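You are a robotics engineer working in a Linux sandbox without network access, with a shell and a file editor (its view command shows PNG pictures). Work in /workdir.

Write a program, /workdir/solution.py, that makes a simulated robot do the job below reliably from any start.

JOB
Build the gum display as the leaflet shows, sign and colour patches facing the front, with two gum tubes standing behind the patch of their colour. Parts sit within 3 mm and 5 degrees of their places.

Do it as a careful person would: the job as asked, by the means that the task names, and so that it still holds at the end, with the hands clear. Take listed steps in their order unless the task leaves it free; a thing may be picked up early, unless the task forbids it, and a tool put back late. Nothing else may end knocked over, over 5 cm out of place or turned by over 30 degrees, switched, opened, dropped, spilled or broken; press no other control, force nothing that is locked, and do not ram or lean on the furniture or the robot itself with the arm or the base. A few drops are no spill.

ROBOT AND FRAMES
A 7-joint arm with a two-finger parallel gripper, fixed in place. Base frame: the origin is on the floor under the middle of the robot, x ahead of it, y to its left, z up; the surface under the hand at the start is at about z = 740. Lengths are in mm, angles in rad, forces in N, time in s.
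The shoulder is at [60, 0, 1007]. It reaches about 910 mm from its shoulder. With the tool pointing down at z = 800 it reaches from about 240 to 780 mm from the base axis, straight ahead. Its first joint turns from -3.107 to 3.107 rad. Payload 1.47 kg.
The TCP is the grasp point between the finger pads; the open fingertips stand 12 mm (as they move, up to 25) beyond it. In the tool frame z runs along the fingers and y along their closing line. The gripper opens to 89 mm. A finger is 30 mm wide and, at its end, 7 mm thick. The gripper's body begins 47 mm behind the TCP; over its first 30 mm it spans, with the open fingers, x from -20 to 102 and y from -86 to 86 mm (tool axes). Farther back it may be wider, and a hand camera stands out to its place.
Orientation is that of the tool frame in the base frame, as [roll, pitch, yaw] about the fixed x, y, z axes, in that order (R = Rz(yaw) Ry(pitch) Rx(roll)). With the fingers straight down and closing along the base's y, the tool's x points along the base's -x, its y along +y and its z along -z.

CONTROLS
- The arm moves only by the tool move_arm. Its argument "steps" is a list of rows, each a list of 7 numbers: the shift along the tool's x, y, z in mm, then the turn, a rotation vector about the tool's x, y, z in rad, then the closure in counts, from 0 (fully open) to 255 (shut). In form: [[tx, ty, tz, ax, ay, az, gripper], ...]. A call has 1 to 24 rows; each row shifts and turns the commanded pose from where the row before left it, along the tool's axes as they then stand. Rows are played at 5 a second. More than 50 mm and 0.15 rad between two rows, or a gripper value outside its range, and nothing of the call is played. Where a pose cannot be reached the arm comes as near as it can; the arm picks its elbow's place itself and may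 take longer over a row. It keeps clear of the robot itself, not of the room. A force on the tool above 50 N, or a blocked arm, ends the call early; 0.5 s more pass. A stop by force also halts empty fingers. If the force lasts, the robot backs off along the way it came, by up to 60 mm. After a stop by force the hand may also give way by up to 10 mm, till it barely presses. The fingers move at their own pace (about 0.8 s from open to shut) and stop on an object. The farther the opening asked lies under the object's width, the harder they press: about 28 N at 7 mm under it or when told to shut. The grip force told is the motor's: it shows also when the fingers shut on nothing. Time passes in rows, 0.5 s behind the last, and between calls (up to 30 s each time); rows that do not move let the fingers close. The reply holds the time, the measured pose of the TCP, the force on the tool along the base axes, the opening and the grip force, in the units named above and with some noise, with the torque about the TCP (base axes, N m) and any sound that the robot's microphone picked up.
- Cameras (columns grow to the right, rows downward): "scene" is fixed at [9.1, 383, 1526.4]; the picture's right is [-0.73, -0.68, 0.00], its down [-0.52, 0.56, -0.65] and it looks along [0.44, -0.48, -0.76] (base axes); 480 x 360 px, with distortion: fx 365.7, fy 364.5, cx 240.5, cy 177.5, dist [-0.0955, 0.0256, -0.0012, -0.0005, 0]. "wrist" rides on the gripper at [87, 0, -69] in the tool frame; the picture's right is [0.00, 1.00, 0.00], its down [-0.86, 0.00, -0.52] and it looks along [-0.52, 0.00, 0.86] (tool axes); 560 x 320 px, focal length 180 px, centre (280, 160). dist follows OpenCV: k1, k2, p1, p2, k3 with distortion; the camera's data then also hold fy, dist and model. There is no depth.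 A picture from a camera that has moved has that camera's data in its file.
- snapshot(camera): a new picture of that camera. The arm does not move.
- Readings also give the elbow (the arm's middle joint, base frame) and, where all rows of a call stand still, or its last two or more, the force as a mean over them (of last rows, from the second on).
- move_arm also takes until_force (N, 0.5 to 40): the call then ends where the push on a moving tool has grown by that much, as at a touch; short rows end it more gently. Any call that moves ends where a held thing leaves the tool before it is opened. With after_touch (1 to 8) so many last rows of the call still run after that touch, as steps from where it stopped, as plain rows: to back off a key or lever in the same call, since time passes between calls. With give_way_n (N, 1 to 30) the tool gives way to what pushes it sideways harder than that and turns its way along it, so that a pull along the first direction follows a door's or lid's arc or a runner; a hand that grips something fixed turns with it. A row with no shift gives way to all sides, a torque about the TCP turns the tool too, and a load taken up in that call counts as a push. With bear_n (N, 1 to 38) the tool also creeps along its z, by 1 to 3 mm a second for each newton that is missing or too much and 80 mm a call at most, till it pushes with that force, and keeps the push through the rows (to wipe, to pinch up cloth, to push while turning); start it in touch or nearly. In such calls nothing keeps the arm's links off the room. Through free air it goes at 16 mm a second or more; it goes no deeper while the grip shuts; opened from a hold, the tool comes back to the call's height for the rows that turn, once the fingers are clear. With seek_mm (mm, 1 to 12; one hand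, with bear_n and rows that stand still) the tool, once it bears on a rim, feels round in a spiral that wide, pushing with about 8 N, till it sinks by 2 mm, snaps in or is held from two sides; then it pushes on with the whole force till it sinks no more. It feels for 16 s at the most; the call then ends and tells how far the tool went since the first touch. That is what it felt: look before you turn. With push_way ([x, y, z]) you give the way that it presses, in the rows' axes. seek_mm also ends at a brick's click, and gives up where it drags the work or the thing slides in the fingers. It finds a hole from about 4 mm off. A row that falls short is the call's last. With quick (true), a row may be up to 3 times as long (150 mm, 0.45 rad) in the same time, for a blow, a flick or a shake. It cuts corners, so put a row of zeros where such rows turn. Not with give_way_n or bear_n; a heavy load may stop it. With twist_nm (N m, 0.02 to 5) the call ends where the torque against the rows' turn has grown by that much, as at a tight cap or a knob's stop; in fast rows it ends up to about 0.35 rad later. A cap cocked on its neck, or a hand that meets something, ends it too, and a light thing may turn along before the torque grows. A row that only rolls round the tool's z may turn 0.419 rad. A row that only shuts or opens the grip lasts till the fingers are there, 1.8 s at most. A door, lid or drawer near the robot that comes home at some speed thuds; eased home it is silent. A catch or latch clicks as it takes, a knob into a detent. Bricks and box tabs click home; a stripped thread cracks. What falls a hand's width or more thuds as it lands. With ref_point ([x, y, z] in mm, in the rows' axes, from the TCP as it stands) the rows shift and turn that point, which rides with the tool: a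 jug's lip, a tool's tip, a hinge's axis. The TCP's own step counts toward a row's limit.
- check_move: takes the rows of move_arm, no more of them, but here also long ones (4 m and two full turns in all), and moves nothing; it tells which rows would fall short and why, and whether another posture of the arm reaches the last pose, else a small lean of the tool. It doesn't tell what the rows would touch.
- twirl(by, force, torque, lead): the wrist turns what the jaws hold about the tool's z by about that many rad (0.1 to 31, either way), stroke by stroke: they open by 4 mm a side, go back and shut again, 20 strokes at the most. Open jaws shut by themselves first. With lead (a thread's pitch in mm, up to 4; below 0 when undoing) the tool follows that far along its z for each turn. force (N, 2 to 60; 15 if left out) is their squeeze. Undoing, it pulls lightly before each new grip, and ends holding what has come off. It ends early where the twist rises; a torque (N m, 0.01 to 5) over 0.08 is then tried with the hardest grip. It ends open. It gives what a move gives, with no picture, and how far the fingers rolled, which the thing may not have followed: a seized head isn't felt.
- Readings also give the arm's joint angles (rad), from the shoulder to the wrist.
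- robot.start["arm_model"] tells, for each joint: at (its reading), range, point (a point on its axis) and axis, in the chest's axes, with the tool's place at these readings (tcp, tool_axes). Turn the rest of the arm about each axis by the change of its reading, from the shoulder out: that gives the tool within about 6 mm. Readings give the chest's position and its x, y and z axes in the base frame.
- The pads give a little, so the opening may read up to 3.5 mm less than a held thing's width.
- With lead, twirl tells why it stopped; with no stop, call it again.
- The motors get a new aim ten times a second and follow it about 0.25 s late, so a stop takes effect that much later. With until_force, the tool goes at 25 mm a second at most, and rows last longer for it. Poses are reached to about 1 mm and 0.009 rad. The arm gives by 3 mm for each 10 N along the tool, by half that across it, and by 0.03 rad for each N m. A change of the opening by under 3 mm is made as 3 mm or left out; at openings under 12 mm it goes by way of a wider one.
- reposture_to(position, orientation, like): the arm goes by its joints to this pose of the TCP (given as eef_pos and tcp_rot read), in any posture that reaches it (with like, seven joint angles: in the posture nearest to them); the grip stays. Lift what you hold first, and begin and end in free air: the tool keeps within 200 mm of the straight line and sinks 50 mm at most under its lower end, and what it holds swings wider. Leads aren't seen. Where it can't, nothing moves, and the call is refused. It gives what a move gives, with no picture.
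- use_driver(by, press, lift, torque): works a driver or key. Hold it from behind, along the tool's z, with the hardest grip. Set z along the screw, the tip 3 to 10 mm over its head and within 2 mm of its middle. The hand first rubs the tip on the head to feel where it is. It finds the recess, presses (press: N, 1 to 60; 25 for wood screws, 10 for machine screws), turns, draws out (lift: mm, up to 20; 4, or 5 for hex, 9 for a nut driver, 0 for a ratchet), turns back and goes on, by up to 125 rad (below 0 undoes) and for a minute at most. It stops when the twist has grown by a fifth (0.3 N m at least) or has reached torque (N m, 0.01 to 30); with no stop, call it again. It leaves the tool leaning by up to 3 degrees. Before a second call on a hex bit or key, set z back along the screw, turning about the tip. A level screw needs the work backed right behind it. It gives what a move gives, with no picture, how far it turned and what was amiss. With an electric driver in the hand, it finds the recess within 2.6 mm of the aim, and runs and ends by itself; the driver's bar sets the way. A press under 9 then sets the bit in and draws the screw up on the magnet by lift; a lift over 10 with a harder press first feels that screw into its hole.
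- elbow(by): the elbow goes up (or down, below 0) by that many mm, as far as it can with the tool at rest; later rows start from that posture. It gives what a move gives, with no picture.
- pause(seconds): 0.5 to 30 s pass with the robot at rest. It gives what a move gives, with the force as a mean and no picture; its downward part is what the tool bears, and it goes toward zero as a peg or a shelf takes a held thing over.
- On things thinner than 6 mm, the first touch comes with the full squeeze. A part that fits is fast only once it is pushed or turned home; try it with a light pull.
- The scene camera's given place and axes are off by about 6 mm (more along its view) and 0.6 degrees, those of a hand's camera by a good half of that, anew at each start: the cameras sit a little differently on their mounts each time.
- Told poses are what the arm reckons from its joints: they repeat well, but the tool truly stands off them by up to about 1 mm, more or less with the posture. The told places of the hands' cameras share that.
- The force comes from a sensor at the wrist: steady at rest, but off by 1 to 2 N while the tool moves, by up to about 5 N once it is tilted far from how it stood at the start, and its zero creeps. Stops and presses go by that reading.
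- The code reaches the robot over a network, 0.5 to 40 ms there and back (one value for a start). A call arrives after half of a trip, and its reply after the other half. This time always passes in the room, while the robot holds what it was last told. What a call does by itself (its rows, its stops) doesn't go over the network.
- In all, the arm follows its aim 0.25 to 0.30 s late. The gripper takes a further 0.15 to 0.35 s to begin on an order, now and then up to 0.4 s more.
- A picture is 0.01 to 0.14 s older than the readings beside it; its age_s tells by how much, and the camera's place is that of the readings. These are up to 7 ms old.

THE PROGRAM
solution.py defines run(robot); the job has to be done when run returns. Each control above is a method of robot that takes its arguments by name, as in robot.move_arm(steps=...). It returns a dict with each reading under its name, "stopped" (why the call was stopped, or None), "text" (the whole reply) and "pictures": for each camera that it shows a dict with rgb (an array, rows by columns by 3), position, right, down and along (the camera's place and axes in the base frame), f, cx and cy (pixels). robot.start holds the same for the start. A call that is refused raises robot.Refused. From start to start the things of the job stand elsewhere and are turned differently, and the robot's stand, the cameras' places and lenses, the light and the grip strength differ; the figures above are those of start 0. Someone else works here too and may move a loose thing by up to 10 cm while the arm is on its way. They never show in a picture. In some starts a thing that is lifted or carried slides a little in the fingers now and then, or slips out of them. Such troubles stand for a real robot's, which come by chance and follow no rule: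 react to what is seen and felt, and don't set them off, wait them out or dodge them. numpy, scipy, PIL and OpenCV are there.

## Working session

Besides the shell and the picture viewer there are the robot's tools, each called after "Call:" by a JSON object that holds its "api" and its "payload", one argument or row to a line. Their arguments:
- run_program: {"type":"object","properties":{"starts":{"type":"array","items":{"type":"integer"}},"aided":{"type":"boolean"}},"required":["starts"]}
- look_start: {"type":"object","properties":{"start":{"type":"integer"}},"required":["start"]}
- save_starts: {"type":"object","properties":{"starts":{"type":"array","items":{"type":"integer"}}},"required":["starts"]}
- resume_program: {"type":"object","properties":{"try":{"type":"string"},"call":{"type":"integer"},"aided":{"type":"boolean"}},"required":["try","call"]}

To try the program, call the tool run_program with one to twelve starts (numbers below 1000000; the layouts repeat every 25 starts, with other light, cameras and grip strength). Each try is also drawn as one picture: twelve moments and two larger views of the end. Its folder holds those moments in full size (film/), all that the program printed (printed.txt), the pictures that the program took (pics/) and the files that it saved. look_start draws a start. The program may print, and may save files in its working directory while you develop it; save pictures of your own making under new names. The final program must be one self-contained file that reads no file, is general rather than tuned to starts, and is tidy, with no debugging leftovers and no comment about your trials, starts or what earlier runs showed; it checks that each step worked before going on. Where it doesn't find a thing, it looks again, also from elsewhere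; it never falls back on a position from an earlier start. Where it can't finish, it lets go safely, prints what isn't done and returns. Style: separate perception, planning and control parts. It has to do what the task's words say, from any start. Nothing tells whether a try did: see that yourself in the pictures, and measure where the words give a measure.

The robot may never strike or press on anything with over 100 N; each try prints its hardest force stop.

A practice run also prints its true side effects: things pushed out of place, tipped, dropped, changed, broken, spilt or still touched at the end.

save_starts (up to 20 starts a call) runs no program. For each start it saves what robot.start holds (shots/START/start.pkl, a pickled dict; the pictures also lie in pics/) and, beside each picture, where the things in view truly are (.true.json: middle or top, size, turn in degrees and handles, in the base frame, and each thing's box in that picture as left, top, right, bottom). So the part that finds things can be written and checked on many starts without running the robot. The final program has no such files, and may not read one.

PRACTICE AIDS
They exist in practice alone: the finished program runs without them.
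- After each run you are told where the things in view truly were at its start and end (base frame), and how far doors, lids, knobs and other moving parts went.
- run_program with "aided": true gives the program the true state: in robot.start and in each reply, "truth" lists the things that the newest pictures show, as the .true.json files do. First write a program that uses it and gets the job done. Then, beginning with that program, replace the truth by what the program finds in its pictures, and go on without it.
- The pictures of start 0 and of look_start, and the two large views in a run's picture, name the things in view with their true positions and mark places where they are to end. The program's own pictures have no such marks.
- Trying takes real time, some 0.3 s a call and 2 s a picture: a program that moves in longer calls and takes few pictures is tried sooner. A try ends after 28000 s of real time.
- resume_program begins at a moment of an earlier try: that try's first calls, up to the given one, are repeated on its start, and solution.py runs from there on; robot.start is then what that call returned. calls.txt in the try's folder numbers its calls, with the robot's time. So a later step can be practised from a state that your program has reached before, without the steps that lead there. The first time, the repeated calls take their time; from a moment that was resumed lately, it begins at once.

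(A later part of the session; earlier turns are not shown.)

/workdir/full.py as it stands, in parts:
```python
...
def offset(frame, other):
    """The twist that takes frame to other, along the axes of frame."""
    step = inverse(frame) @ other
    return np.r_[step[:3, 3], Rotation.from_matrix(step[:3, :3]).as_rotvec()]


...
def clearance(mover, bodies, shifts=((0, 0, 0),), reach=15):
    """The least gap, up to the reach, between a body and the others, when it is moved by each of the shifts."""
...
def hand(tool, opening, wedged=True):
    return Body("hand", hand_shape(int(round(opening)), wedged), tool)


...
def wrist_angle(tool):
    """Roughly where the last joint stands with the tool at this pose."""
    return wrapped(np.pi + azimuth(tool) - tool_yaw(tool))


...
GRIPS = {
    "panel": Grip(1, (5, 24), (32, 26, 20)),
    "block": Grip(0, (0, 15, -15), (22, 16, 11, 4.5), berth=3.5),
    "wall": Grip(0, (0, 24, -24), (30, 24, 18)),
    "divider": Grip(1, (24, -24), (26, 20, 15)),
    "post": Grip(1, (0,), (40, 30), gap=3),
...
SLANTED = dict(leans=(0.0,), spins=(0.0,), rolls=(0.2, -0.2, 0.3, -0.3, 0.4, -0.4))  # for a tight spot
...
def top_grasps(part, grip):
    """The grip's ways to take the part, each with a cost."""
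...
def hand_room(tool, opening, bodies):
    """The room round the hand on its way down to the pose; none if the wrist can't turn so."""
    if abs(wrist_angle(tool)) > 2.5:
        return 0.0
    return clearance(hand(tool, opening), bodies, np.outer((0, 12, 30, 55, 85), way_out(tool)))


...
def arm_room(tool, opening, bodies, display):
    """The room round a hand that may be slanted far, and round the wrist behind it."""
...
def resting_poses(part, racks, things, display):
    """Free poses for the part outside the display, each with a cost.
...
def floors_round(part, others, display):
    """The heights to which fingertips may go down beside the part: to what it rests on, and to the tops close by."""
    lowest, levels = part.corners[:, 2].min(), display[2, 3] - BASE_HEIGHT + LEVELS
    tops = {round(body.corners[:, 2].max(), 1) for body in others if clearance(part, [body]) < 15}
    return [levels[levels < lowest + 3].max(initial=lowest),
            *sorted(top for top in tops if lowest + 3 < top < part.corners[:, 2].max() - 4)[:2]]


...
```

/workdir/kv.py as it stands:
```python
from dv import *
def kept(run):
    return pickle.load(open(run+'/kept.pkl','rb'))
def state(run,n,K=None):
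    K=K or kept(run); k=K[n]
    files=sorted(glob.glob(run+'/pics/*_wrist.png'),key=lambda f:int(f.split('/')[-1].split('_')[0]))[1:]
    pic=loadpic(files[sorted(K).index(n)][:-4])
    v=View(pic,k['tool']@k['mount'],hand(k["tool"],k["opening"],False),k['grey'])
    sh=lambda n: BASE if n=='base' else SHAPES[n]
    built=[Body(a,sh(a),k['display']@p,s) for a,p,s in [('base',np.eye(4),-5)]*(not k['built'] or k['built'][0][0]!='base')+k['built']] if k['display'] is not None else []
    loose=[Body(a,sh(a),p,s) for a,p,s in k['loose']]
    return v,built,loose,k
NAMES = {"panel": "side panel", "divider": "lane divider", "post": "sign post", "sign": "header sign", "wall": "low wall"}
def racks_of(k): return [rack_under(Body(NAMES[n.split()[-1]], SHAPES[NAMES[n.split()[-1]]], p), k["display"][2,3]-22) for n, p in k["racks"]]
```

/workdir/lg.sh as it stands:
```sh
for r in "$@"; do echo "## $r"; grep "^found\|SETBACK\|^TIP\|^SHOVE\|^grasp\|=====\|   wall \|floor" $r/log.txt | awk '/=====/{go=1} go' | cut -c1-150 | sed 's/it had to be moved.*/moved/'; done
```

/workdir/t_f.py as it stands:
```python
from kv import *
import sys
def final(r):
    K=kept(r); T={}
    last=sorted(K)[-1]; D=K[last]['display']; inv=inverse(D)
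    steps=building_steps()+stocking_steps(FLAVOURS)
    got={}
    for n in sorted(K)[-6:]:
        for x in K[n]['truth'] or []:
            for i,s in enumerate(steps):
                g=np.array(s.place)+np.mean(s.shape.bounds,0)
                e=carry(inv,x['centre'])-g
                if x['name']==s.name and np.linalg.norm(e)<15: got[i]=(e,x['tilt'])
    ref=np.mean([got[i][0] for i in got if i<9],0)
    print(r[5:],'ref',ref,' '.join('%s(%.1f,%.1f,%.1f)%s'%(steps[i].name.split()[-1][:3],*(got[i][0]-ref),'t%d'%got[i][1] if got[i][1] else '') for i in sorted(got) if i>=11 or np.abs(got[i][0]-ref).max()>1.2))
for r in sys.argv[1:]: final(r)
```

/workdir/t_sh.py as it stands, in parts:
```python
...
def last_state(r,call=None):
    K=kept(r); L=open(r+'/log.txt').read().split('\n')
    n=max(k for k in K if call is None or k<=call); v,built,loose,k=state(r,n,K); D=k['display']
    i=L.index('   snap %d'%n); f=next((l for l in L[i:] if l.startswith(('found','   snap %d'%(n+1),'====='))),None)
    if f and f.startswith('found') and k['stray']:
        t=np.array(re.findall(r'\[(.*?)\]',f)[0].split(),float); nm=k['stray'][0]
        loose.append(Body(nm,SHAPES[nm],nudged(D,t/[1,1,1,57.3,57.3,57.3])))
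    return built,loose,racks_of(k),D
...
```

View /workdir/tmp/a.png

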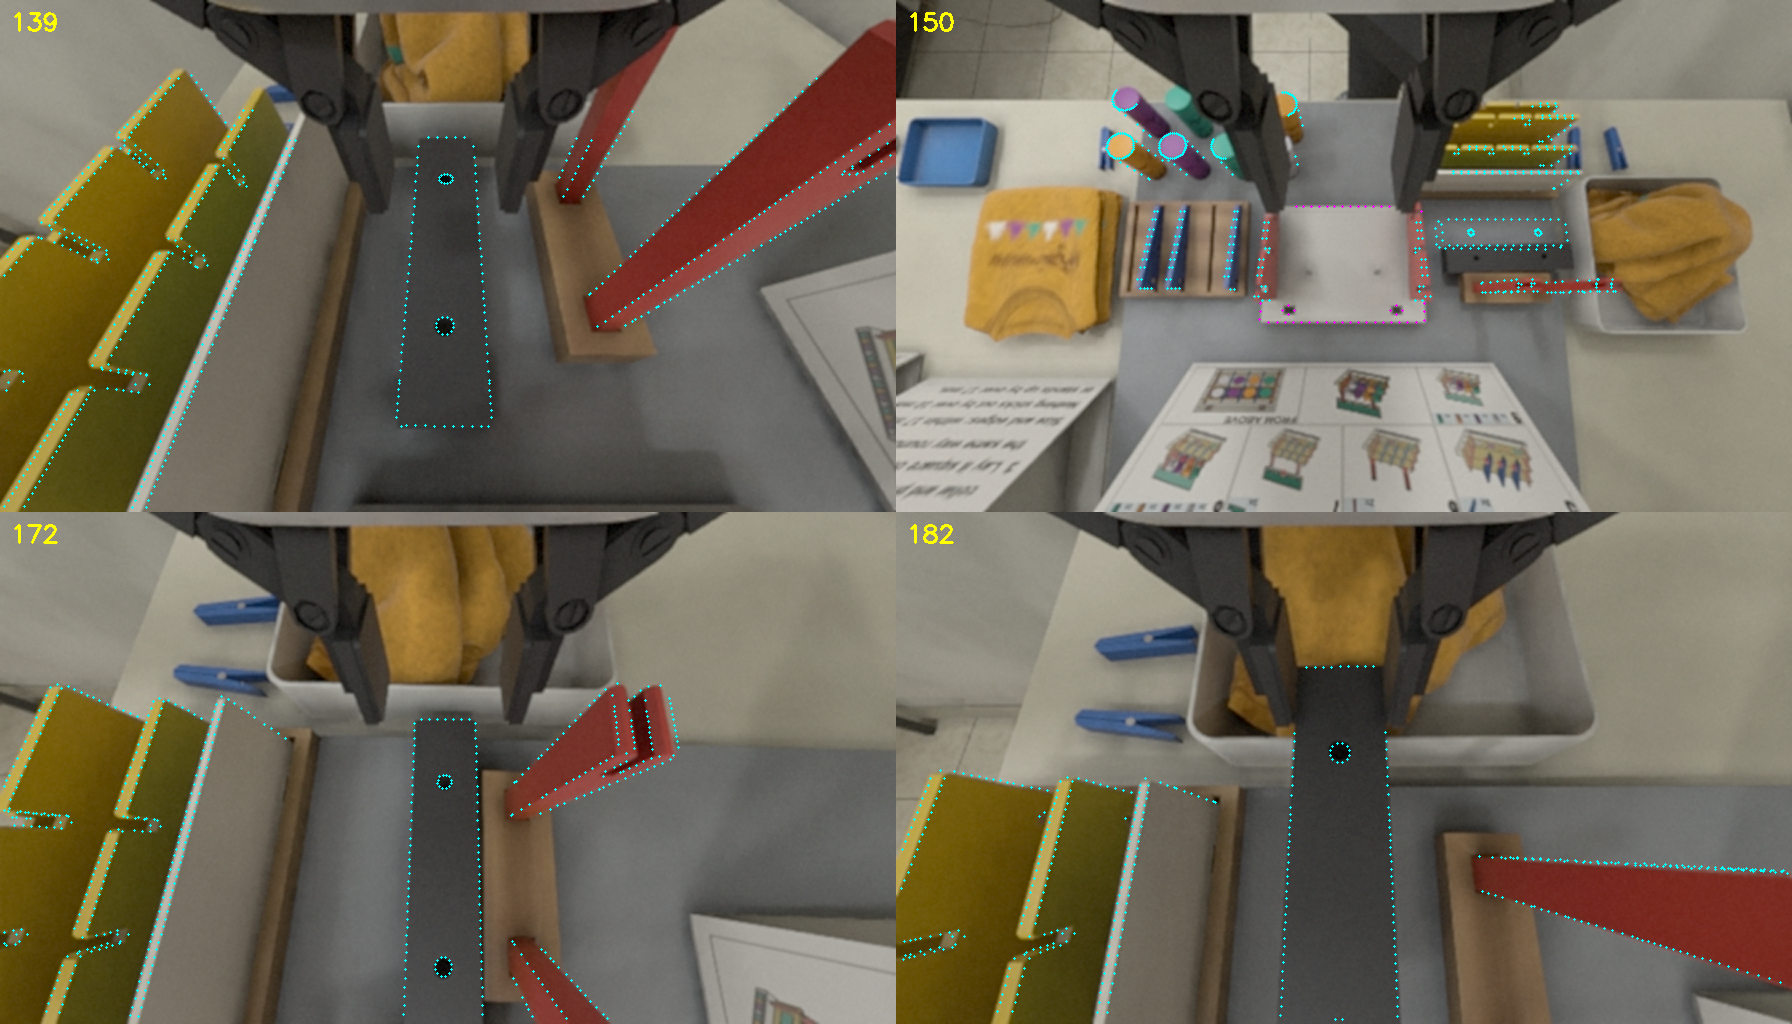

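```bash
cd /workdir && export OMP_NUM_THREADS=1 OPENBLAS_NUM_THREADS=1 && ./lg.sh runs/058_start316 | sed -n 1,40p; ./lg.sh runs/058_start316 | grep -n -A8 "header sign \[" | head -30; ./lg.sh runs/058_start321 | grep -A25 "SETBACK" | head -60; python t_f.py runs/058*
```

```text
## runs/058_start316
===== side panel [  0. -95. -14.] call 61
grasp 63 [ 5.    0.   73.15] width 5.0 from [ 0.  0. -1.] to [-0.  0. -1.] [ 0. -0.  1.] [15. 15.]
===== side panel [  0.  95. -14.] call 98
grasp 100 [ 5.    0.   73.15] width 5.0 from [ 0.  0. -1.] to [ 0.  0. -1.] [0. 0. 1.] [15. 15.]
===== step block [24.  0.  0.] call 137
grasp 142 [  0.   -42.5   66.49] width 3.0 from [-0. -0. -1.] to [-0. -0. -1.] [0. 0. 1.] 
SETBACK room had to be made round it
found header sign [-168.03  -70.99  -15.32    0.     -0.     -0.07] [ 325.98 -215.32  790.67]
grasp 189 [ 0.    0.   41.07] width 38.0 from [ 0.  0. -1.] to [ 0.  0. -1.] [0. 0. 1.] [15.    2.29]
===== tall wall [48.  0.  0.] call 214
grasp 216 [ 0.    0.   68.62] width 5.0 from [-0.  0. -1.] to [ 0.  0. -1.] [0. 0. 1.] [15.   11.14]
===== medium wall [0 0 0] call 240
grasp 242 [ 0.    0.   58.62] width 5.0 from [ 0.  0. -1.] to [ 0.  0. -1.] [0. 0. 1.] [ 5.68 15.  ]
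===== low wall [-48.   0.   0.] call 262
grasp 268 [ 0.    0.   40.62] width 5.0 from [ 0. -0. -1.] to [ 0.  0. -1.] [0. 0. 1.] [8.61 3.98]
===== lane divider [ 0.  47.5 30. ] call 293
grasp 295 [-24.     0.    40.82] width 5.0 from [ 0.  0. -1.] to [ 0.  0. -1.] [0. 0. 1.] [5.18 3.18]
===== lane divider [ 0.  0. 30.] call 319
grasp 321 [24.    0.   39.42] width 5.0 from [-0.  0. -1.] to [ 0.  0. -1.] [0. 0. 1.] [4.82 2.52]
===== lane divider [  0.  -47.5  30. ] call 345
grasp 347 [24.    0.   39.42] width 5.0 from [ 0.  0. -1.] to [ 0.  0. -1.] [0. 0. 1.] [4.82 2.72]
===== sign post [ 76. -75. -14.] call 372
grasp 374 [  0.     0.   129.99] width 16.0 from [ 0.  0. -1.] to [ 0.  0. -1.] [0. 0. 1.] [ 7.03 15.  ]
===== sign post [ 76.  75. -14.] call 397
grasp 399 [  0.     0.   129.99] width 16.0 from [ 0.  0. -1.] to [ 0.  0. -1.] [0. 0. 1.] [ 7.03 15.  ]
===== header sign [76.  0. 91.] call 419
grasp 433 [ 0.   42.5   5.51] width 3.0 from [ 0.  0. -1.] to [ 0.  0. -1.] [ 0.  0. -1.] 
SETBACK moved
found header sign [-31.03 267.6   -2.76   9.31   0.04  -0.26] [463.6  116.71 802.76]
grasp 477 [ 0.    0.   62.49] width 3.0 from [ 0.    0.16 -0.99] to [ 0.  0. -1.] [0. 0. 1.] [15. 15.]
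===== teal gum tube [24.   71.25 28.  ] call 503
grasp 505 [-7.2  -6.71 79.88] width 34.6 from [ 0.15 -0.13 -0.98] to [ 0.15  0.13 -0.98] [0. 0. 1.] [9.13 4.24]
===== orange gum tube [24.   23.75 28.  ] call 531
grasp 533 [-7.2  -6.71 79.88] width 34.6 from [ 0.16 -0.12 -0.98] to [ 0.15  0.13 -0.98] [0. 0. 1.] [ 5.88 15.  ]
===== purple gum tube [ 24.   -23.75  28.  ] call 556
grasp 558 [-7.2  -6.71 79.88] width 34.6 from [ 0.14 -0.14 -0.98] to [ 0.15  0.13 -0.98] [0. 0. 1.] [5.88 5.4 ]
===== white gum tube [ 24.   -71.25  28.  ] call 580
grasp 582 [-7.2  -6.71 79.88] width 34.6 from [ 0.17 -0.11 -0.98] to [ 0.15  0.13 -0.98] [0. 0. 1.] [ 5.88 15.  ]
===== teal gum tube [-24.    71.25   0.  ] call 606
9:found header sign [-168.03  -70.99  -15.32    0.     -0.     -0.07] [ 325.98 -215.32  790.67]
10-grasp 189 [ 0.    0.   41.07] width 38.0 from [ 0.  0. -1.] to [ 0.  0. -1.] [0. 0. 1.] [15.    2.29]
11-===== tall wall [48.  0.  0.] call 214
12-grasp 216 [ 0.    0.   68.62] width 5.0 from [-0.  0. -1.] to [ 0.  0. -1.] [0. 0. 1.] [15.   11.14]
13-===== medium wall [0 0 0] call 240
14-grasp 242 [ 0.    0.   58.62] width 5.0 from [ 0.  0. -1.] to [ 0.  0. -1.] [0. 0. 1.] [ 5.68 15.  ]
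15-===== low wall [-48.   0.   0.] call 262
16-grasp 268 [ 0.    0.   40.62] width 5.0 from [ 0. -0. -1.] to [ 0.  0. -1.] [0. 0. 1.] [8.61 3.98]
17-===== lane divider [ 0.  47.5 30. ] call 293
--
27:===== header sign [76.  0. 91.] call 419
28-grasp 433 [ 0.   42.5   5.51] width 3.0 from [ 0.  0. -1.] to [ 0.  0. -1.] [ 0.  0. -1.] 
29-SETBACK moved
30:found header sign [-31.03 267.6   -2.76   9.31   0.04  -0.26] [463.6  116.71 802.76]
31-grasp 477 [ 0.    0.   62.49] width 3.0 from [ 0.    0.16 -0.99] to [ 0.  0. -1.] [0. 0. 1.] [15. 15.]
32-===== teal gum tube [24.   71.25 28.  ] call 503
33-grasp 505 [-7.2  -6.71 79.88] width 34.6 from [ 0.15 -0.13 -0.98] to [ 0.15  0.13 -0.98] [0. 0. 1.] [9.13 4.24]
34-===== orange gum tube [24.   23.75 28.  ] call 531
35-grasp 533 [-7.2  -6.71 79.88] width 34.6 from [ 0.16 -0.12 -0.98] to [ 0.15  0.13 -0.98] [0. 0. 1.] [ 5.88 15.  ]
36-===== purple gum tube [ 24.   -23.75  28.  ] call 556
37-grasp 558 [-7.2  -6.71 79.88] width 34.6 from [ 0.14 -0.14 -0.98] to [ 0.15  0.13 -0.98] [0. 0. 1.] [5.88 5.4 ]
38-===== white gum tube [ 24.   -71.25  28.  ] call 580
SETBACK it slipped out of the fingers
found lane divider [  42.39 -265.37   -4.35  -82.46    1.05   -0.59] [687.79 214.66 769.27]
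grasp 327 [-40.   -24.35  15.5 ] width 31.0 from [-0.1   0.09 -0.99] to [ 0.  0. -1.] [-0.7  -0.71  0.  ] 
SETBACK the fingers did not close on it
found lane divider [  41.8  -259.49   -3.46  -89.74    8.11   -8.11] [686.25 220.74 767.01]
grasp 363 [ 20.   -21.55  21.5 ] width 43.0 from [-0. -0. -1.] to [ 0.  0. -1.] [-0.71 -0.71  0.  ] 
SETBACK moved
found lane divider [-111.78   13.76  -17.53  -72.17  -72.81   66.77] [381.09 267.71 751.09]
TIP [1. 0. 0.] 36.0 412
   floor 1.28 [0.2, 0.2, -0.2]
   wall 0.05 [-0.6, -0.7, -0.2]
SETBACK moved
found lane divider [-74.47  17.34 -22.01  -0.    -0.    90.06] [422.03 314.07 772.47]
SHOVE [-0.07 80.    0.  ] 452
   floor -2.74 [0.1, 0.3, -0.3]
SETBACK room had to be made round it
found lane divider [-73.95  87.57 -21.98   0.    -0.    89.79] [372.04 363.66 772.5 ]
grasp 483 [40.    0.   59.31] width 5.0 from [ 0.24  0.24 -0.94] to [ 0.  0. -1.] [0. 0. 1.] 
SETBACK the fingers did not close on it
found lane divider [-78.29  87.81 -19.66 -22.08 -20.36  87.91] [361.12 353.56 772.18]
grasp 515 [-27.24   0.    51.01] width 5.0 from [ 0.14  0.48 -0.86] to [ 0.18  0.18 -0.97] [0. 0. 1.] 
SETBACK moved
found lane divider [-169.54   31.92  -21.93   -0.     -0.     -2.03] [344.51 256.78 772.55]
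grasp 556 [24.    0.   39.42] width 5.0 from [ 0.  0. -1.] to [ 0.  0. -1.] [0. 0. 1.] [ 4.82 15.  ]
===== sign post [ 76. -75. -14.] call 575
grasp 577 [  0.     0.   129.99] width 16.0 from [ 0.  0. -1.] to [ 0.  0. -1.] [0. 0. 1.] [ 7.03 15.  ]
===== sign post [ 76.  75. -14.] call 602
grasp 604 [  0.     0.   129.99] width 16.0 from [ 0. -0. -1.] to [ 0.  0. -1.] [0. 0. 1.] [ 7.03 15.  ]
===== header sign [76.  0. 91.] call 626
grasp 632 [ 0.    0.   62.49] width 3.0 from [-0. -0. -1.] to [ 0.  0. -1.] [0. 0. 1.] [15. 15.]
===== teal gum tube [24.   71.25 28.  ] call 663
grasp 665 [-7.2  -6.71 79.88] width 34.6 from [ 0.14  0.14 -0.98] to [ 0.01  0.2  -0.98] [0. 0. 1.] [ 9.13 11.91]
===== orange gum tube [24.   23.75 28.  ] call 697
grasp 699 [-7.2  -6.71 79.88] width 34.6 from [ 0.19  0.07 -0.98] to [ 0.01  0.2  -0.98] [0. 0. 1.] [ 5.88 11.31]
===== purple gum tube [ 24.   -23.75  28.  ] call 725
grasp 727 [-7.2  -6.71 79.88] width 34.6 from [ 0.2   0.04 -0.98] to [ 0.01  0.2  -0.98] [0. 0. 1.] [ 5.88 13.38]
===== white gum tube [ 24.   -71.25  28.  ] call 750
grasp 752 [-7.2  -6.71 79.88] width 34.6 from [ 0.18  0.08 -0.98] to [ 0.01  0.2  -0.98] [0. 0. 1.] [ 5.88 15.  ]
===== teal gum tube [-24.    71.25   0.  ] call 775
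grasp 777 [-9.84  0.   86.88] width 34.6 from [ 0.2   0.02 -0.98] to [ 0.14  0.14 -0.98] [0. 0. 1.] [3.08 4.96]
===== orange gum tube [-24.    23.75   0.  ] call 799
grasp 801 [-8.12 -5.56 88.88] width 34.6 from [ 0.2   0.02 -0.98] to [ 0.04  0.2  -0.98] [0. 0. 1.] [ 1.89 11.31]
===== purple gum tube [-24.   -23.75   0.  ] call 823
grasp 825 [-8.12 -5.56 88.88] width 34.6 from [ 0.2   0.   -0.98] to [ 0.04  0.2  -0.98] [0. 0. 1.] [ 1.89 15.  ]
===== white gum tube [-24.   -71.25   0.  ] call 849
grasp 851 [-7.2  -6.71 88.88] width 34.6 from [ 0.19  0.04 -0.98] to [ 0.01  0.2  -0.98] [0. 0. 1.] [ 3.04 15.  ]
SETBACK it slipped out of the fingers
found white gum tube [-204.67 -150.64  -21.96   -0.      0.    -45.36] [449.88 102.85 786.52]
grasp 882 [-7.2  -6.71 88.88] width 34.6 from [ 0.19 -0.05 -0.98] to [ 0.01  0.2  -0.98] [0. 0. 1.] [ 3.04 15.  ]
===== teal gum tube [24.   71.25 28.  ] call 903
===== orange gum tube [24.   23.75 28.  ] call 906
===== purple gum tube [ 24.   -23.75  28.  ] call 909
===== white gum tube [ 24.   -71.25  28.  ] call 912
===== teal gum tube [-24.    71.25   0.  ] call 915
===== orange gum tube [-24.    23.75   0.  ] call 918
===== purple gum tube [-24.   -23.75   0.  ] call 921
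===== white gum tube [-24.   -71.25   0.  ] call 924
058_start314 ref [-0.68  1.04  0.12] sig(-0.5,-0.9,-0.0) tub(0.2,-0.5,-0.0) tub(-0.0,0.3,-0.0) tub(0.1,-0.3,-0.0) tub(-1.5,-0.8,-0.0)
058_start315 ref [0.43 0.09 0.29] sig(0.6,-0.6,-0.0) tub(-0.6,-0.8,-0.0) tub(-0.3,-0.7,-0.0) tub(-0.7,1.0,-0.0) tub(-0.3,-0.3,-0.0)
058_start316 ref [-0.03  0.42  1.  ] sig(1.0,0.3,-0.0) tub(-1.1,-0.0,-0.0) tub(-0.0,-0.5,-0.0) tub(-0.1,-0.1,-0.0) tub(-1.0,-0.6,-0.0)
058_start317 ref [1.19 1.11 1.56] sig(0.1,-0.4,-0.0) tub(-0.4,0.4,-0.0) tub(-0.3,-0.2,-0.0) tub(0.2,-0.4,-0.0) tub(-0.3,-0.3,-0.0)
058_start318 ref [-0.29  0.49  1.19] sig(-0.9,0.1,-0.0) tub(-0.6,-1.2,-0.0) tub(0.2,-1.1,-0.0) tub(-0.0,-0.6,-0.0) tub(0.1,-1.2,-0.0)
058_start319 ref [0.35 0.52 0.46] sig(-0.0,-0.4,-0.0) tub(-0.5,-1.0,-0.0) tub(-0.4,-0.2,-0.0) tub(-0.6,0.3,-0.0) tub(-1.2,-1.0,-0.0)
058_start320 ref [0.3  0.54 0.27] 
058_start321 ref [ 0.29 -1.21  0.52] sig(0.2,0.2,-0.0) tub(-0.8,-1.0,-0.0) tub(-0.8,-0.1,-0.0) tub(-0.1,-0.2,-0.0) tub(-0.2,-0.8,-0.0)
```

```bash
cd /workdir && grep -v "fallen\|guess" runs/058_start316/log.txt | sed -n '/step block \[24/,/tall wall \[/p' | cut -c1-200; grep -v "fallen\|guess" runs/058_start316/log.txt | sed -n '/header sign \[76/,/teal gum tube \[24/p' | cut -c1-200 | head -70; grep "^found step block\|^found header" runs/058_start316/log.txt | head -3
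```

```text
===== step block [24.  0.  0.] call 137
unwound [-0.11, -0.4, -0.009, 2.108, -0.003, 1.433, -0.012] None
grasp 142 [  0.   -42.5   66.49] width 3.0 from [-0. -0. -1.] to [-0. -0. -1.] [0. 0. 1.] 
   snap 144
   see header sign [ 0.13 -0.03  0.    0.44  0.12  3.66] 0.82 117 118 [0.67 0.98 0.98]
   see step block [ 0.25 -0.31 -0.    0.18 -0.16 -0.1 ] 0.95 69 70 [0.93 0.96 0.97]
   at grasp [-0.02 -0.18  0.13  2.11  2.6  -1.66]
   closed 2.8 24.8 [-0.5, 0.0, -0.3]
   snap 148
   held [-0.24 -0.1   0.    0.81  0.   -1.53] 0.83 74
   snap 154
   slide 0.25 0.31 0.02
   held [0.01 0.25 0.   0.63 0.   2.27] 0.72 76
   line up 0.6
   stopped: 162 stopped in row 6: touch [ 328.6 -173.6  814.8] [-0.1, -0.1, -0.2] 2.8
   gap 0.54 [-0.1, -0.1, -0.2] [-0.37  0.2  -0.55 -3.03  1.41 -1.16]
   opened 13.0 12.8 [ 0.18 -0.29 -0.81  2.76 -0.36  0.62 -1.88]
SETBACK room had to be made round it
unwound [-0.553, -0.37, -0.007, 2.086, 0.0, 1.429, -0.073] None
move error [ 0.8   1.    0.35  5.73 -0.01  2.03]
   snap 172
base [(0.73, 111), (0.63, 97), (0.54, 86)]
   snap 173
   display [0.8  0.86 0.  ] -1.7 0.99 107
   snap 177
   snap 180
move error [-1.33  0.61 -0.16  0.59 -0.    1.01]
   snap 184
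   snap 187
    best (0.82, 284)
    rise -2.64
    tilt 5.07 284 220 0.82 0.76
found header sign [-168.03  -70.99  -15.32    0.     -0.     -0.07] [ 325.98 -215.32  790.67]
grasp 189 [ 0.    0.   41.07] width 38.0 from [ 0.  0. -1.] to [ 0.  0. -1.] [0. 0. 1.] [15.    2.29]
move error [ 0.64 -1.31  0.58 -1.54  2.62  4.75]
   snap 193
   see step block [-0.15  0.47  0.05  0.   -0.83 -0.39] 0.91 140 151 [0.97 0.89 0.92]
   at grasp [ 0.45 -0.29 -0.42  1.55 -2.79  2.86]
   closed 38.0 26.8 [0.1, 0.1, -0.8]
   snap 197
   held [ 0.35 -0.02  0.05  0.16 -0.13 -4.12] 0.83 141
   snap 202
   slide 0.0 0.85 0.0
   display [-0.19  1.21  0.  ] 0.7 0.71 265
   held [-0.08 -0.05  0.05  0.03 -0.11 -0.92] 0.77 149
   line up 0.77
   stopped: 210 stopped in row 18: touch [ 518.2 -145.3  812.2] [0.0, -0.6, 0.8] 38.0
   gap 0.7 [0.0, -0.6, 0.8] [ 0.72 -0.18 -0.71 -0.77  0.56  2.04]
   opened 46.0 46.4 [-0.56  0.27  0.25  2.19 -0.1   0.69  1.34]
   snap 214
   display [-0.14 -0.08  0.  ] 0.29 0.7 269
   placed [ 0.09 -0.73  0.87  1.88  0.06 -1.56] 0.98 183 [0.98 0.98 0.98]
===== tall wall [48.  0.  0.] call 214
===== header sign [76.  0. 91.] call 419
move error [0.65 1.59 0.1  0.41 3.   1.64]
   snap 424
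sign green [0.] [0.]
   snap 428
sign green [0.89] [0.]
unwound [-0.585, -0.367, -0.019, 2.082, -0.007, 1.429, -0.077] None
grasp 433 [ 0.   42.5   5.51] width 3.0 from [ 0.  0. -1.] to [ 0.  0. -1.] [ 0.  0. -1.] 
   snap 435
   see header sign [-0.39  2.31  0.    0.42  0.06  0.11] 0.62 49 53 [0.33 0.93 0.91]
   see teal gum tube [0. 0. 0. 0. 0. 0.] 0.0 0 0 [0.33 0.93 0.91]
   see white gum tube [ 0.89 -0.44  0.   -0.13  0.07 -0.  ] 0.74 18 23 [0.75 0.71 0.76]
   see teal gum tube [0. 0. 0. 0. 0. 0.] 0.0 0 0 [0.75 0.71 0.76]
   see orange gum tube [ 0.83 -0.71  0.    0.11  0.07  0.  ] 0.88 27 27 [0.8  0.95 0.97]
   see purple gum tube [ 0.03 -0.51  0.    0.05  0.    0.  ] 0.66 8 9 [0.5  0.82 0.82]
   see white gum tube [0. 0. 0. 0. 0. 0.] 0.0 0 0 [0.5  0.82 0.82]
   at grasp [-0.35 -0.01  0.47 -1.17 -4.06  1.86]
   closed 2.8 24.6 [0.1, 0.3, -0.8]
   snap 439
   held [-0.6  -0.03  0.    0.85  0.01  0.82] 0.63 38
   stopped: 442 stopped in row 2: touch [463.6 166.1 849.4] [-0.3, -0.4, 0.9] 2.8
   snap 444
   held [-0.06 -0.19 -0.01  0.3  -0.03 -1.94] 0.67 93
   stopped: 445 stopped in row 3: touch [464.  165.8 849.3] [0.0, -0.1, -0.8] 2.8
   stopped: 446 stopped in row 3: touch [463.9 165.6 849.3] [-0.5, 0.2, 0.0] 2.8
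   gap 35.37 [-0.5, 0.2, 0.0] [ -0.09   0.23 -35.37  -2.73   0.03   3.28]
   snap 447
   opened 13.0 12.8 [ 0.17  0.07  0.22  2.33 -0.03  0.74 -1.16]
SETBACK it had to be moved before it could be taken the right way
unwound [0.379, -0.391, 0.016, 2.101, 0.007, 1.428, 0.051] None
   snap 456
base [(0.37, 43), (0.37, 76), (0.39, 78)]
   snap 457
   display [0.39 0.69 0.  ] -3.67 0.94 333
   snap 460
   snap 463
   snap 466
   snap 469
    best (0.8, 163)
    rise -2.77
    tilt 9.31 163 111 0.8 0.59
found header sign [-31.03 267.6   -2.76   9.31   0.04  -0.26] [463.6  116.71 802.76]
   snap 472
sign green [0.] [0.]
   snap 475
sign green [0.8] [0.89]
grasp 477 [ 0.    0.   62.49] width 3.0 from [ 0.    0.16 -0.99] to [ 0.  0. -1.] [0. 0. 1.] [15. 15.]
   snap 479
   see header sign [-1.19 -0.1   0.    0.13 -0.13 -1.11] 0.83 146 146 [0.67 0.99 0.99]
   at grasp [-0.81 -0.27  0.49  5.03 -5.36 -2.12]
   closed 2.8 24.8 [0.3, 0.6, -1.0]
   snap 483
   held [ 0.03 -0.17  0.   -0.09  0.   -4.08] 0.74 106
   snap 489
   slide 0.0 0.26 0.0
   display [-0.03 -0.07  0.  ] -3.25 0.94 611
   held [ 0.    0.08  0.   -0.09  0.   -0.54] 0.74 68
   stopped: 493 stopped in row 15: touch [ 570.3 -144.4  937.5] [0.3, 0.4, 0.3] 2.8
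   gap 14.61 [0.3, 0.4, 0.3] [ -0.38  -0.68 -14.6   -0.89  -1.62   0.29]
   NOTCH 1.6 True [ 0.8   1.45 -8.84]
   opened 13.0 12.8 [ 0.12  0.26 -0.44  1.87  0.14  1.04  1.2 ]
   snap 503
   display [-0.15 -0.23  0.  ] 2.11 0.94 521
   placed [ 0.41  0.06  0.07 -0.4   2.07 -2.36] 0.85 47 [0.84 0.88 0.86]
===== teal gum tube [24.   71.25 28.  ] call 503
found header sign [-101.1   201.54  -18.01   -0.03   -0.03   -0.1 ] [394.03  56.74 788.12]
found step block [-60.08 226.92 -21.56   0.01  -0.03   3.43] [435.15  81.95 762.55]
found header sign [-168.03  -70.99  -15.32    0.     -0.     -0.07] [ 325.98 -215.32  790.67]
```

View /workdir/runs/058_start316/film.png

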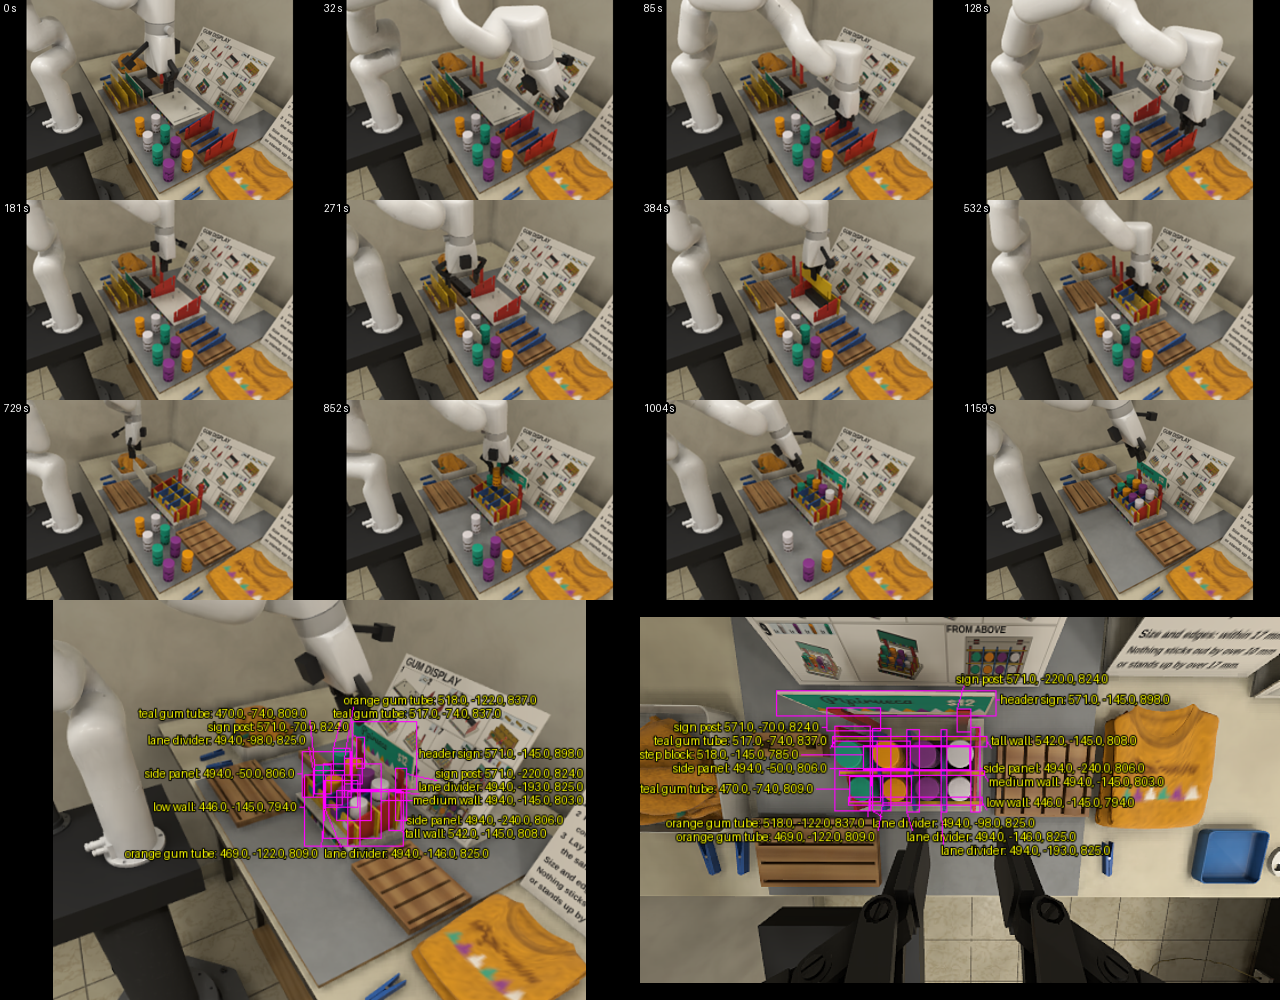

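```bash
cd /workdir && cat t_sh.py; cat t_dbg.py; cat dv.py; for r in runs/*/log.txt; do grep -H "^found step block" $r | head -3; done | awk '{print $1, $4,$5,$6,$7,$8,$9,$10}' | sed 's/\[//; s/runs\///; s/\/log.txt:found//' | awk '{x=$2; y=$3; if ((x+33)^2+(y-229)^2>100) print}' | head -60
```

```text
from kv import *
import sys,re
def last_state(r,call=None):
    K=kept(r); L=open(r+'/log.txt').read().split('\n')
    n=max(k for k in K if call is None or k<=call); v,built,loose,k=state(r,n,K); D=k['display']
    i=L.index('   snap %d'%n); f=next((l for l in L[i:] if l.startswith(('found','   snap %d'%(n+1),'====='))),None)
    if f and f.startswith('found') and k['stray']:
        t=np.array(re.findall(r'\[(.*?)\]',f)[0].split(),float); nm=k['stray'][0]
        loose.append(Body(nm,SHAPES[nm],nudged(D,t/[1,1,1,57.3,57.3,57.3])))
    return built,loose,racks_of(k),D
if __name__=='__main__':
  for a in sys.argv[2:]:
    r,*c=a.split(':'); built,loose,racks,D=last_state(r,int(c[0]) if c else None)
    for part in [b for b in loose if b.kind==sys.argv[1]]:
        things=built+[b for b in loose if b is not part]; others=things+racks; t=time.time()
        goals=list(resting_poses(part,racks,things,D))
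        ok=within_grasp(part,goals,others,D); print('##',a,offset(D,part.pose)*[1,1,1,57,57,57],'graspable',ok,'goals',len(goals),'%.0fs'%(time.time()-t))
        print('   tips',[(t.way@D[:3,:3],round(t.run),t.radius) for t in tippings(part,others,D)])
        if ok: continue
        for s in [w[0] for w in shoves(part,others,D)]: print('   shove',s.shift@D[:3,:3],'tool',offset(D,s.tool)[:3]+[0,0,22-fingertip(0)],round(np.degrees(wrapped(tool_yaw(s.tool)-heading(D)))),within_grasp(s.outcome,goals,others,D))
        
from t_sh import *
for a in sys.argv[2:]:
  r,*c=a.split(':'); built,loose,racks,D=last_state(r,int(c[0]) if c else None)
  for part in [b for b in loose if b.kind==sys.argv[1]][-1:]:
    things=built+[b for b in loose if b is not part]; others=things+racks
    print(a,offset(D,part.pose)*[1,1,1,57,57,57], 'floors',np.array(floors_round(part,others,D))-D[2,3])
    print([(b.name,carry(inverse(D),b.position).round(),round(float(clearance(part,[b],reach=60)),1)) for b in others if clearance(part,[b],reach=60)<30])
    lengthwise=part.pose[:3,0]
    for side in (1,-1):
        direction=unit(side*lengthwise*(1,1,0)); sweep=np.outer(np.arange(0,81,10),direction)
        print('dir',direction@D[:3,:3],'free',[round(float(clearance(part,others,[s+2*Z])),1) for s in sweep])
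        R=[([round(float(arm_room(shifted(tool,s),0,others,D)),1) for s in sweep[::2]],(offset(D,tool@pose(Z*fingertip(0)))[:3]).round(1),round(np.degrees(wrapped(tool_yaw(tool)-heading(D)))),tool[2,0].round(2)) for tool in pushing_poses(part,direction)]
        for x in sorted(R,key=lambda x:-min(x[0]))[:4]: print('   ',x)
import json,glob,pickle,time
from full import *
np.set_printoptions(precision=2,suppress=True,linewidth=170)
def loadpic(path):
    c=json.load(open(path+'.json')); c['rgb']=cv2.imread(path+'.png')[:,:,::-1].copy(); return c
def draw(view,bodies,scenery=[],s=2,reach=1.5,flip=True):
    im=cv2.resize(np.uint8(255*(view.rgb[:,:,::-1]/255)**.8),None,fx=s,fy=s,interpolation=cv2.INTER_CUBIC)
    for t in trace_all([view],bodies,scenery,reach):
        m,ok=t.peaks(reach)
        for p,a,o,c in zip(t.places,m,ok,t.crowded):
            col=(255,0,255) if c else (0,255,0) if o and abs(a)<.7 else (0,255,255) if o else (255,255,0)
            cv2.circle(im,tuple(np.int32(((p+.5)*s-.5)*16)),12,col,-1,cv2.LINE_AA,4)
    return im[::-1,::-1].copy() if flip else im
def grid(ims,cols,out='tmp/a.png'):
    ims=list(ims)
    while len(ims)%cols: ims.append(ims[0]*0)
    cv2.imwrite(out,np.vstack([np.hstack(ims[i:i+cols]) for i in range(0,len(ims),cols)]))
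def load_survey(d):
    L,display,mount,S=pickle.load(open(d+'/survey.pkl','rb'))
    V=[View(dict(rgb=rgb,f=f,cx=280,cy=160),pl,hand(t,88.8)) for rgb,f,pl,t in L]
    ring=carry(display,[(x,y,-20) for x in (-95,-85,110,120) for y in range(-100,101,10)])
    g=np.median(np.vstack([pixels(v.rgb,p[i]) for v in V[:6] for p,i in [v.project(ring)] if i.any()]),axis=0)
    for v in V: v.grey=g
    return V,display,mount,g
023_start16 -60.9 226.55 -22.06 0.04 -0.01 3.36] 
023_start4 -46.77 213.42 -21.87 -0.01 -0.01 -2.63] 
024_start16 -60.77 226.71 -22.12 0.02 -0.03 3.27] 
024_start23 101.27 231.34 -21.98 -0.01 0.01 0.84] 
024_start4 -46.74 213.39 -21.69 0.04 -0.01 -2.61] 
024_start4 -47.4 214.51 -21.88 0.03 0.01 -3.03] 
024_start9 -60.19 221.55 -21.96 0.02 -0.01 0.04] 
025_start16 -60.51 227.06 -22.17 -0.07 -0.02 3.11] [434.33
028_start16 -60.54 227.35 -22.15 -0.04 -0.03 3. ]
028_start16 -24.62 -0.55 -0.01 -0. 0. 0.2 ]
028_start23 100.49 231.22 -22.04 -0.02 0.01 0.99] [359.88
028_start4 -46.98 214.13 -21.79 0.04 -0.01 -2.71] [302.66
028_start4 -24.14 0.28 0.02 0. -0. 0.15] [470.12
035_start6 -59.73 208.86 -21.94 0.01 -0.01 2.72] [298.54
036_start8  2.34 224.57 -22.02 -0.01 0. 1.55]
038_start104 -46.41 213.95 -21.69 -0.01 -0.02 -2.72] [303.17
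038_start104 -24.52 -0.4 0.04 0. 0. 89.96] [470.93
038_start116 -60.48 226.23 -21.92 0.02 -0.02 3.37] [435.1
038_start116 -69.15 227.22 -21.98 -0. 0. 0.06] [425.5
038_start123 102.15 232.04 -21.93 0.01 -0.01 1.1 ]
040_start216 -60.04 226.73 -21.61 0.01 -0.02 3.37] [435.43
045_start304 -46.04 214.35 -21.42 -0.07 -0.01 -2.71] [303.42
045_start304 -24.85 -0.25 0.16 0. 0. 89.8 ]
058_start316 -60.08 226.92 -21.56 0.01 -0.03 3.43] [435.15
058_start320  3.65 232.85 -21.99 -0. -0. 1.59]
058_start320 -29.71 273.45 1.76 15.57 0.95 0.18] [276.39
```

```bash
cd /workdir && export OMP_NUM_THREADS=1 OPENBLAS_NUM_THREADS=1 && for r in 028_start16 038_start116 040_start216 045_start304 035_start6 036_start8; do ./lg.sh runs/$r | sed -n '/step block \[24/,/tall wall \[/p' | cut -c1-170; echo; done
cat > t_b.py <<'E'
from t_sh import *
built,loose,racks,D=last_state('runs/058_start316',137)
part=[b for b in loose if b.kind=='block'][0]
things=built+[b for b in loose if b is not part]; others=things+racks
print(offset(D,part.pose)*[1,1,1,57,57,57], np.array(floors_round(part,others,D))-D[2,3])
goals=list(resting_poses(part,racks,things,D))
for c,g in goals: print(round(c,2),offset(D,g)*[1,1,1,57,57,57])
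gr=list(top_grasps(part,replace(GRIPS['block'],**SLANTED)))
R=[(arm_room(g.tool,g.opening,others,D),hand_room(g.tool,g.opening,[part]),g) for c,g in gr]
for a,b,g in sorted(R,key=lambda r:-r[0])[:12]: print(round(a,1),round(b,1),g.hold[:3,3],g.hold[:3,2],g.depth, round(wrist_angle(g.tool),2))
print([(b.name,round(clearance(hand(R[0][2].tool,45),[b]),1)) for b in others if clearance(hand(R[0][2].tool,45),[b])<10])
E
python t_b.py
```

```text
===== step block [24.  0.  0.] call 114
grasp 118 [ 7.11 -0.   40.  ] width 38.0 from [-0.3  -0.02 -0.96] to [-0.3   0.   -0.96] [0. 0. 1.] 
SETBACK moved
found step block [-24.62  -0.55  -0.01  -0.     0.     0.2 ] [ 469.59 -146.37  784.77]
grasp 151 [ 0.    0.   30.07] width 38.0 from [-0. -0. -1.] to [ 0.  0. -1.] [0. 0. 1.] [6.9  7.17]
===== tall wall [48.  0.  0.] call 170

===== step block [24.  0.  0.] call 129
grasp 134 [ 7.11 -0.   46.5 ] width 38.0 from [-0.29 -0.02 -0.96] to [-0.3   0.   -0.96] [0. 0. 1.] 
SETBACK the fingers did not close on it
found step block [-69.15 227.22 -21.98  -0.     0.     0.06] [425.5   82.32 763.06]
grasp 164 [  0.   -42.5   66.49] width 3.0 from [-0. -0. -1.] to [-0. -0. -1.] [0. 0. 1.] 
SETBACK things had to be moved before it could be taken the right way
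found header sign [-176.19  -73.31  -18.94   -1.84    0.03   -0.13] [ 318.03 -216.9   788.08]
grasp 205 [ 0.    0.   47.57] width 38.0 from [-0. -0. -1.] to [ 0.  0. -1.] [0. 0. 1.] [15.    8.33]
===== tall wall [48.  0.  0.] call 229

===== step block [24.  0.  0.] call 140
grasp 145 [ 0.   42.5  66.49] width 3.0 from [ 0. -0. -1.] to [ 0.  0. -1.] [0. 0. 1.] 
SETBACK things had to be moved before it could be taken the right way
found header sign [-160.66  -69.86  -21.98   -0.     -0.     -0.44] [ 333.36 -215.01  784.81]
grasp 185 [ 0.    0.   41.07] width 38.0 from [ 0. -0. -1.] to [ 0.  0. -1.] [0. 0. 1.] [15.    2.12]
===== tall wall [48.  0.  0.] call 204

===== step block [24.  0.  0.] call 132
grasp 137 [ 0.   85.5  44.31] width 38.0 from [ 0.34 -0.37 -0.87] to [ 0.35  0.36 -0.87] [0. 0. 1.] 
SETBACK things had to be moved before it could be taken the right way
found step block [-24.85  -0.25   0.16   0.     0.    89.8 ] [470.62 335.32 784.88]
grasp 174 [ 0.    0.   30.07] width 38.0 from [-0. -0. -1.] to [ 0.  0. -1.] [0. 0. 1.] [6.9  6.93]
===== tall wall [48.  0.  0.] call 197


===== step block [24.  0.  0.] call 518
grasp 520 [ 0.    0.   36.07] width 38.0 from [-0.  0. -1.] to [ 0.  0. -1.] [0. 0. 1.] [12.9   2.23]
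found step block [  2.34 224.57 -22.02  -0.01   0.     1.55] [328.67 586.99 764.34]
SETBACK things have been moved
grasp 538 [ 0.   -6.69 92.45] width 12.0 from [-0.18  0.18 -0.97] to [-0.18  0.19 -0.97] [0. 0. 1.] 
SETBACK things had to be moved before it could be taken the right way
found sign post [-24.9    1.14  -0.    -0.    -0.    -0.76] [463.25 406.57 839.86]
grasp 573 [-4.7   0.   85.05] width 16.0 from [ 0.18  0.18 -0.97] to [ 0.19  0.18 -0.97] [0. 0. 1.] 
found sign post [ 43.52 268.4   -6.     0.     0.     4.21] [328.19 647.12 833.86]
SETBACK the arm was stopped on its way
SETBACK the arm was stopped on its way
SETBACK the arm was stopped on its way
SETBACK the arm was stopped on its way
SETBACK the arm was stopped on its way
SETBACK the arm was stopped on its way
SETBACK the arm was stopped on its way
SETBACK the arm was stopped on its way
SETBACK the arm was stopped on its way
SETBACK the arm was stopped on its way
SETBACK the arm was stopped on its way

[-59.45 227.41 -21.44   0.02  -0.     3.42] [-21.48  -6.  ]
2.97 [-25.   0.   0.   0.   0.   0.]
2.47 [-25.     0.     0.     0.     0.    44.77]
1.27 [-25.     0.     0.     0.     0.    89.54]
1.92 [-25.    0.    0.    0.    0.  134.3]
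2.97 [-25.     0.     0.     0.     0.   179.07]
2.47 [ -25.     0.     0.    -0.    -0.  -134.3]
1.27 [-25.     0.     0.    -0.    -0.   -89.54]
1.92 [-25.     0.     0.     0.     0.   -44.77]
0.71 [-30. 230. -22.   0.   0.   0.]
0.71 [-30.   230.   -22.     0.     0.   179.07]
0.67 [-30. 270. -22.   0.   0.   0.]
0.67 [-30.   270.   -22.     0.     0.   179.07]
3.6 1.1 [ 7.11 -0.   40.  ] [-0.3   0.   -0.96] 11 -1.44
3.6 1.1 [ 7.11 -0.   40.  ] [-0.3   0.   -0.96] 11 1.7
3.0 -0.4 [ 7.11 -0.   35.  ] [-0.3   0.   -0.96] 16 -1.44
3.0 -0.4 [ 7.11 -0.   35.  ] [-0.3   0.   -0.96] 16 1.7
2.9 1.1 [ 7.11 15.   40.  ] [-0.3   0.   -0.96] 11 -1.41
2.9 1.1 [ 7.11 15.   40.  ] [-0.3   0.   -0.96] 11 1.73
2.9 -0.4 [  7.11 -15.    35.  ] [-0.3   0.   -0.96] 16 1.67
2.9 -0.4 [  7.11 -15.    35.  ] [-0.3   0.   -0.96] 16 -1.48
2.9 1.1 [  7.11 -15.    40.  ] [-0.3   0.   -0.96] 11 1.67
2.9 1.1 [  7.11 -15.    40.  ] [-0.3   0.   -0.96] 11 -1.48
2.3 -0.4 [ 7.11 15.   35.  ] [-0.3   0.   -0.96] 16 -1.41
2.3 -0.4 [ 7.11 15.   35.  ] [-0.3   0.   -0.96] 16 1.73
[('header sign', np.float64(-10.8)), ('medium wall', np.float64(-6.5)), ('rack of a sign', np.float64(-4.3))]
```

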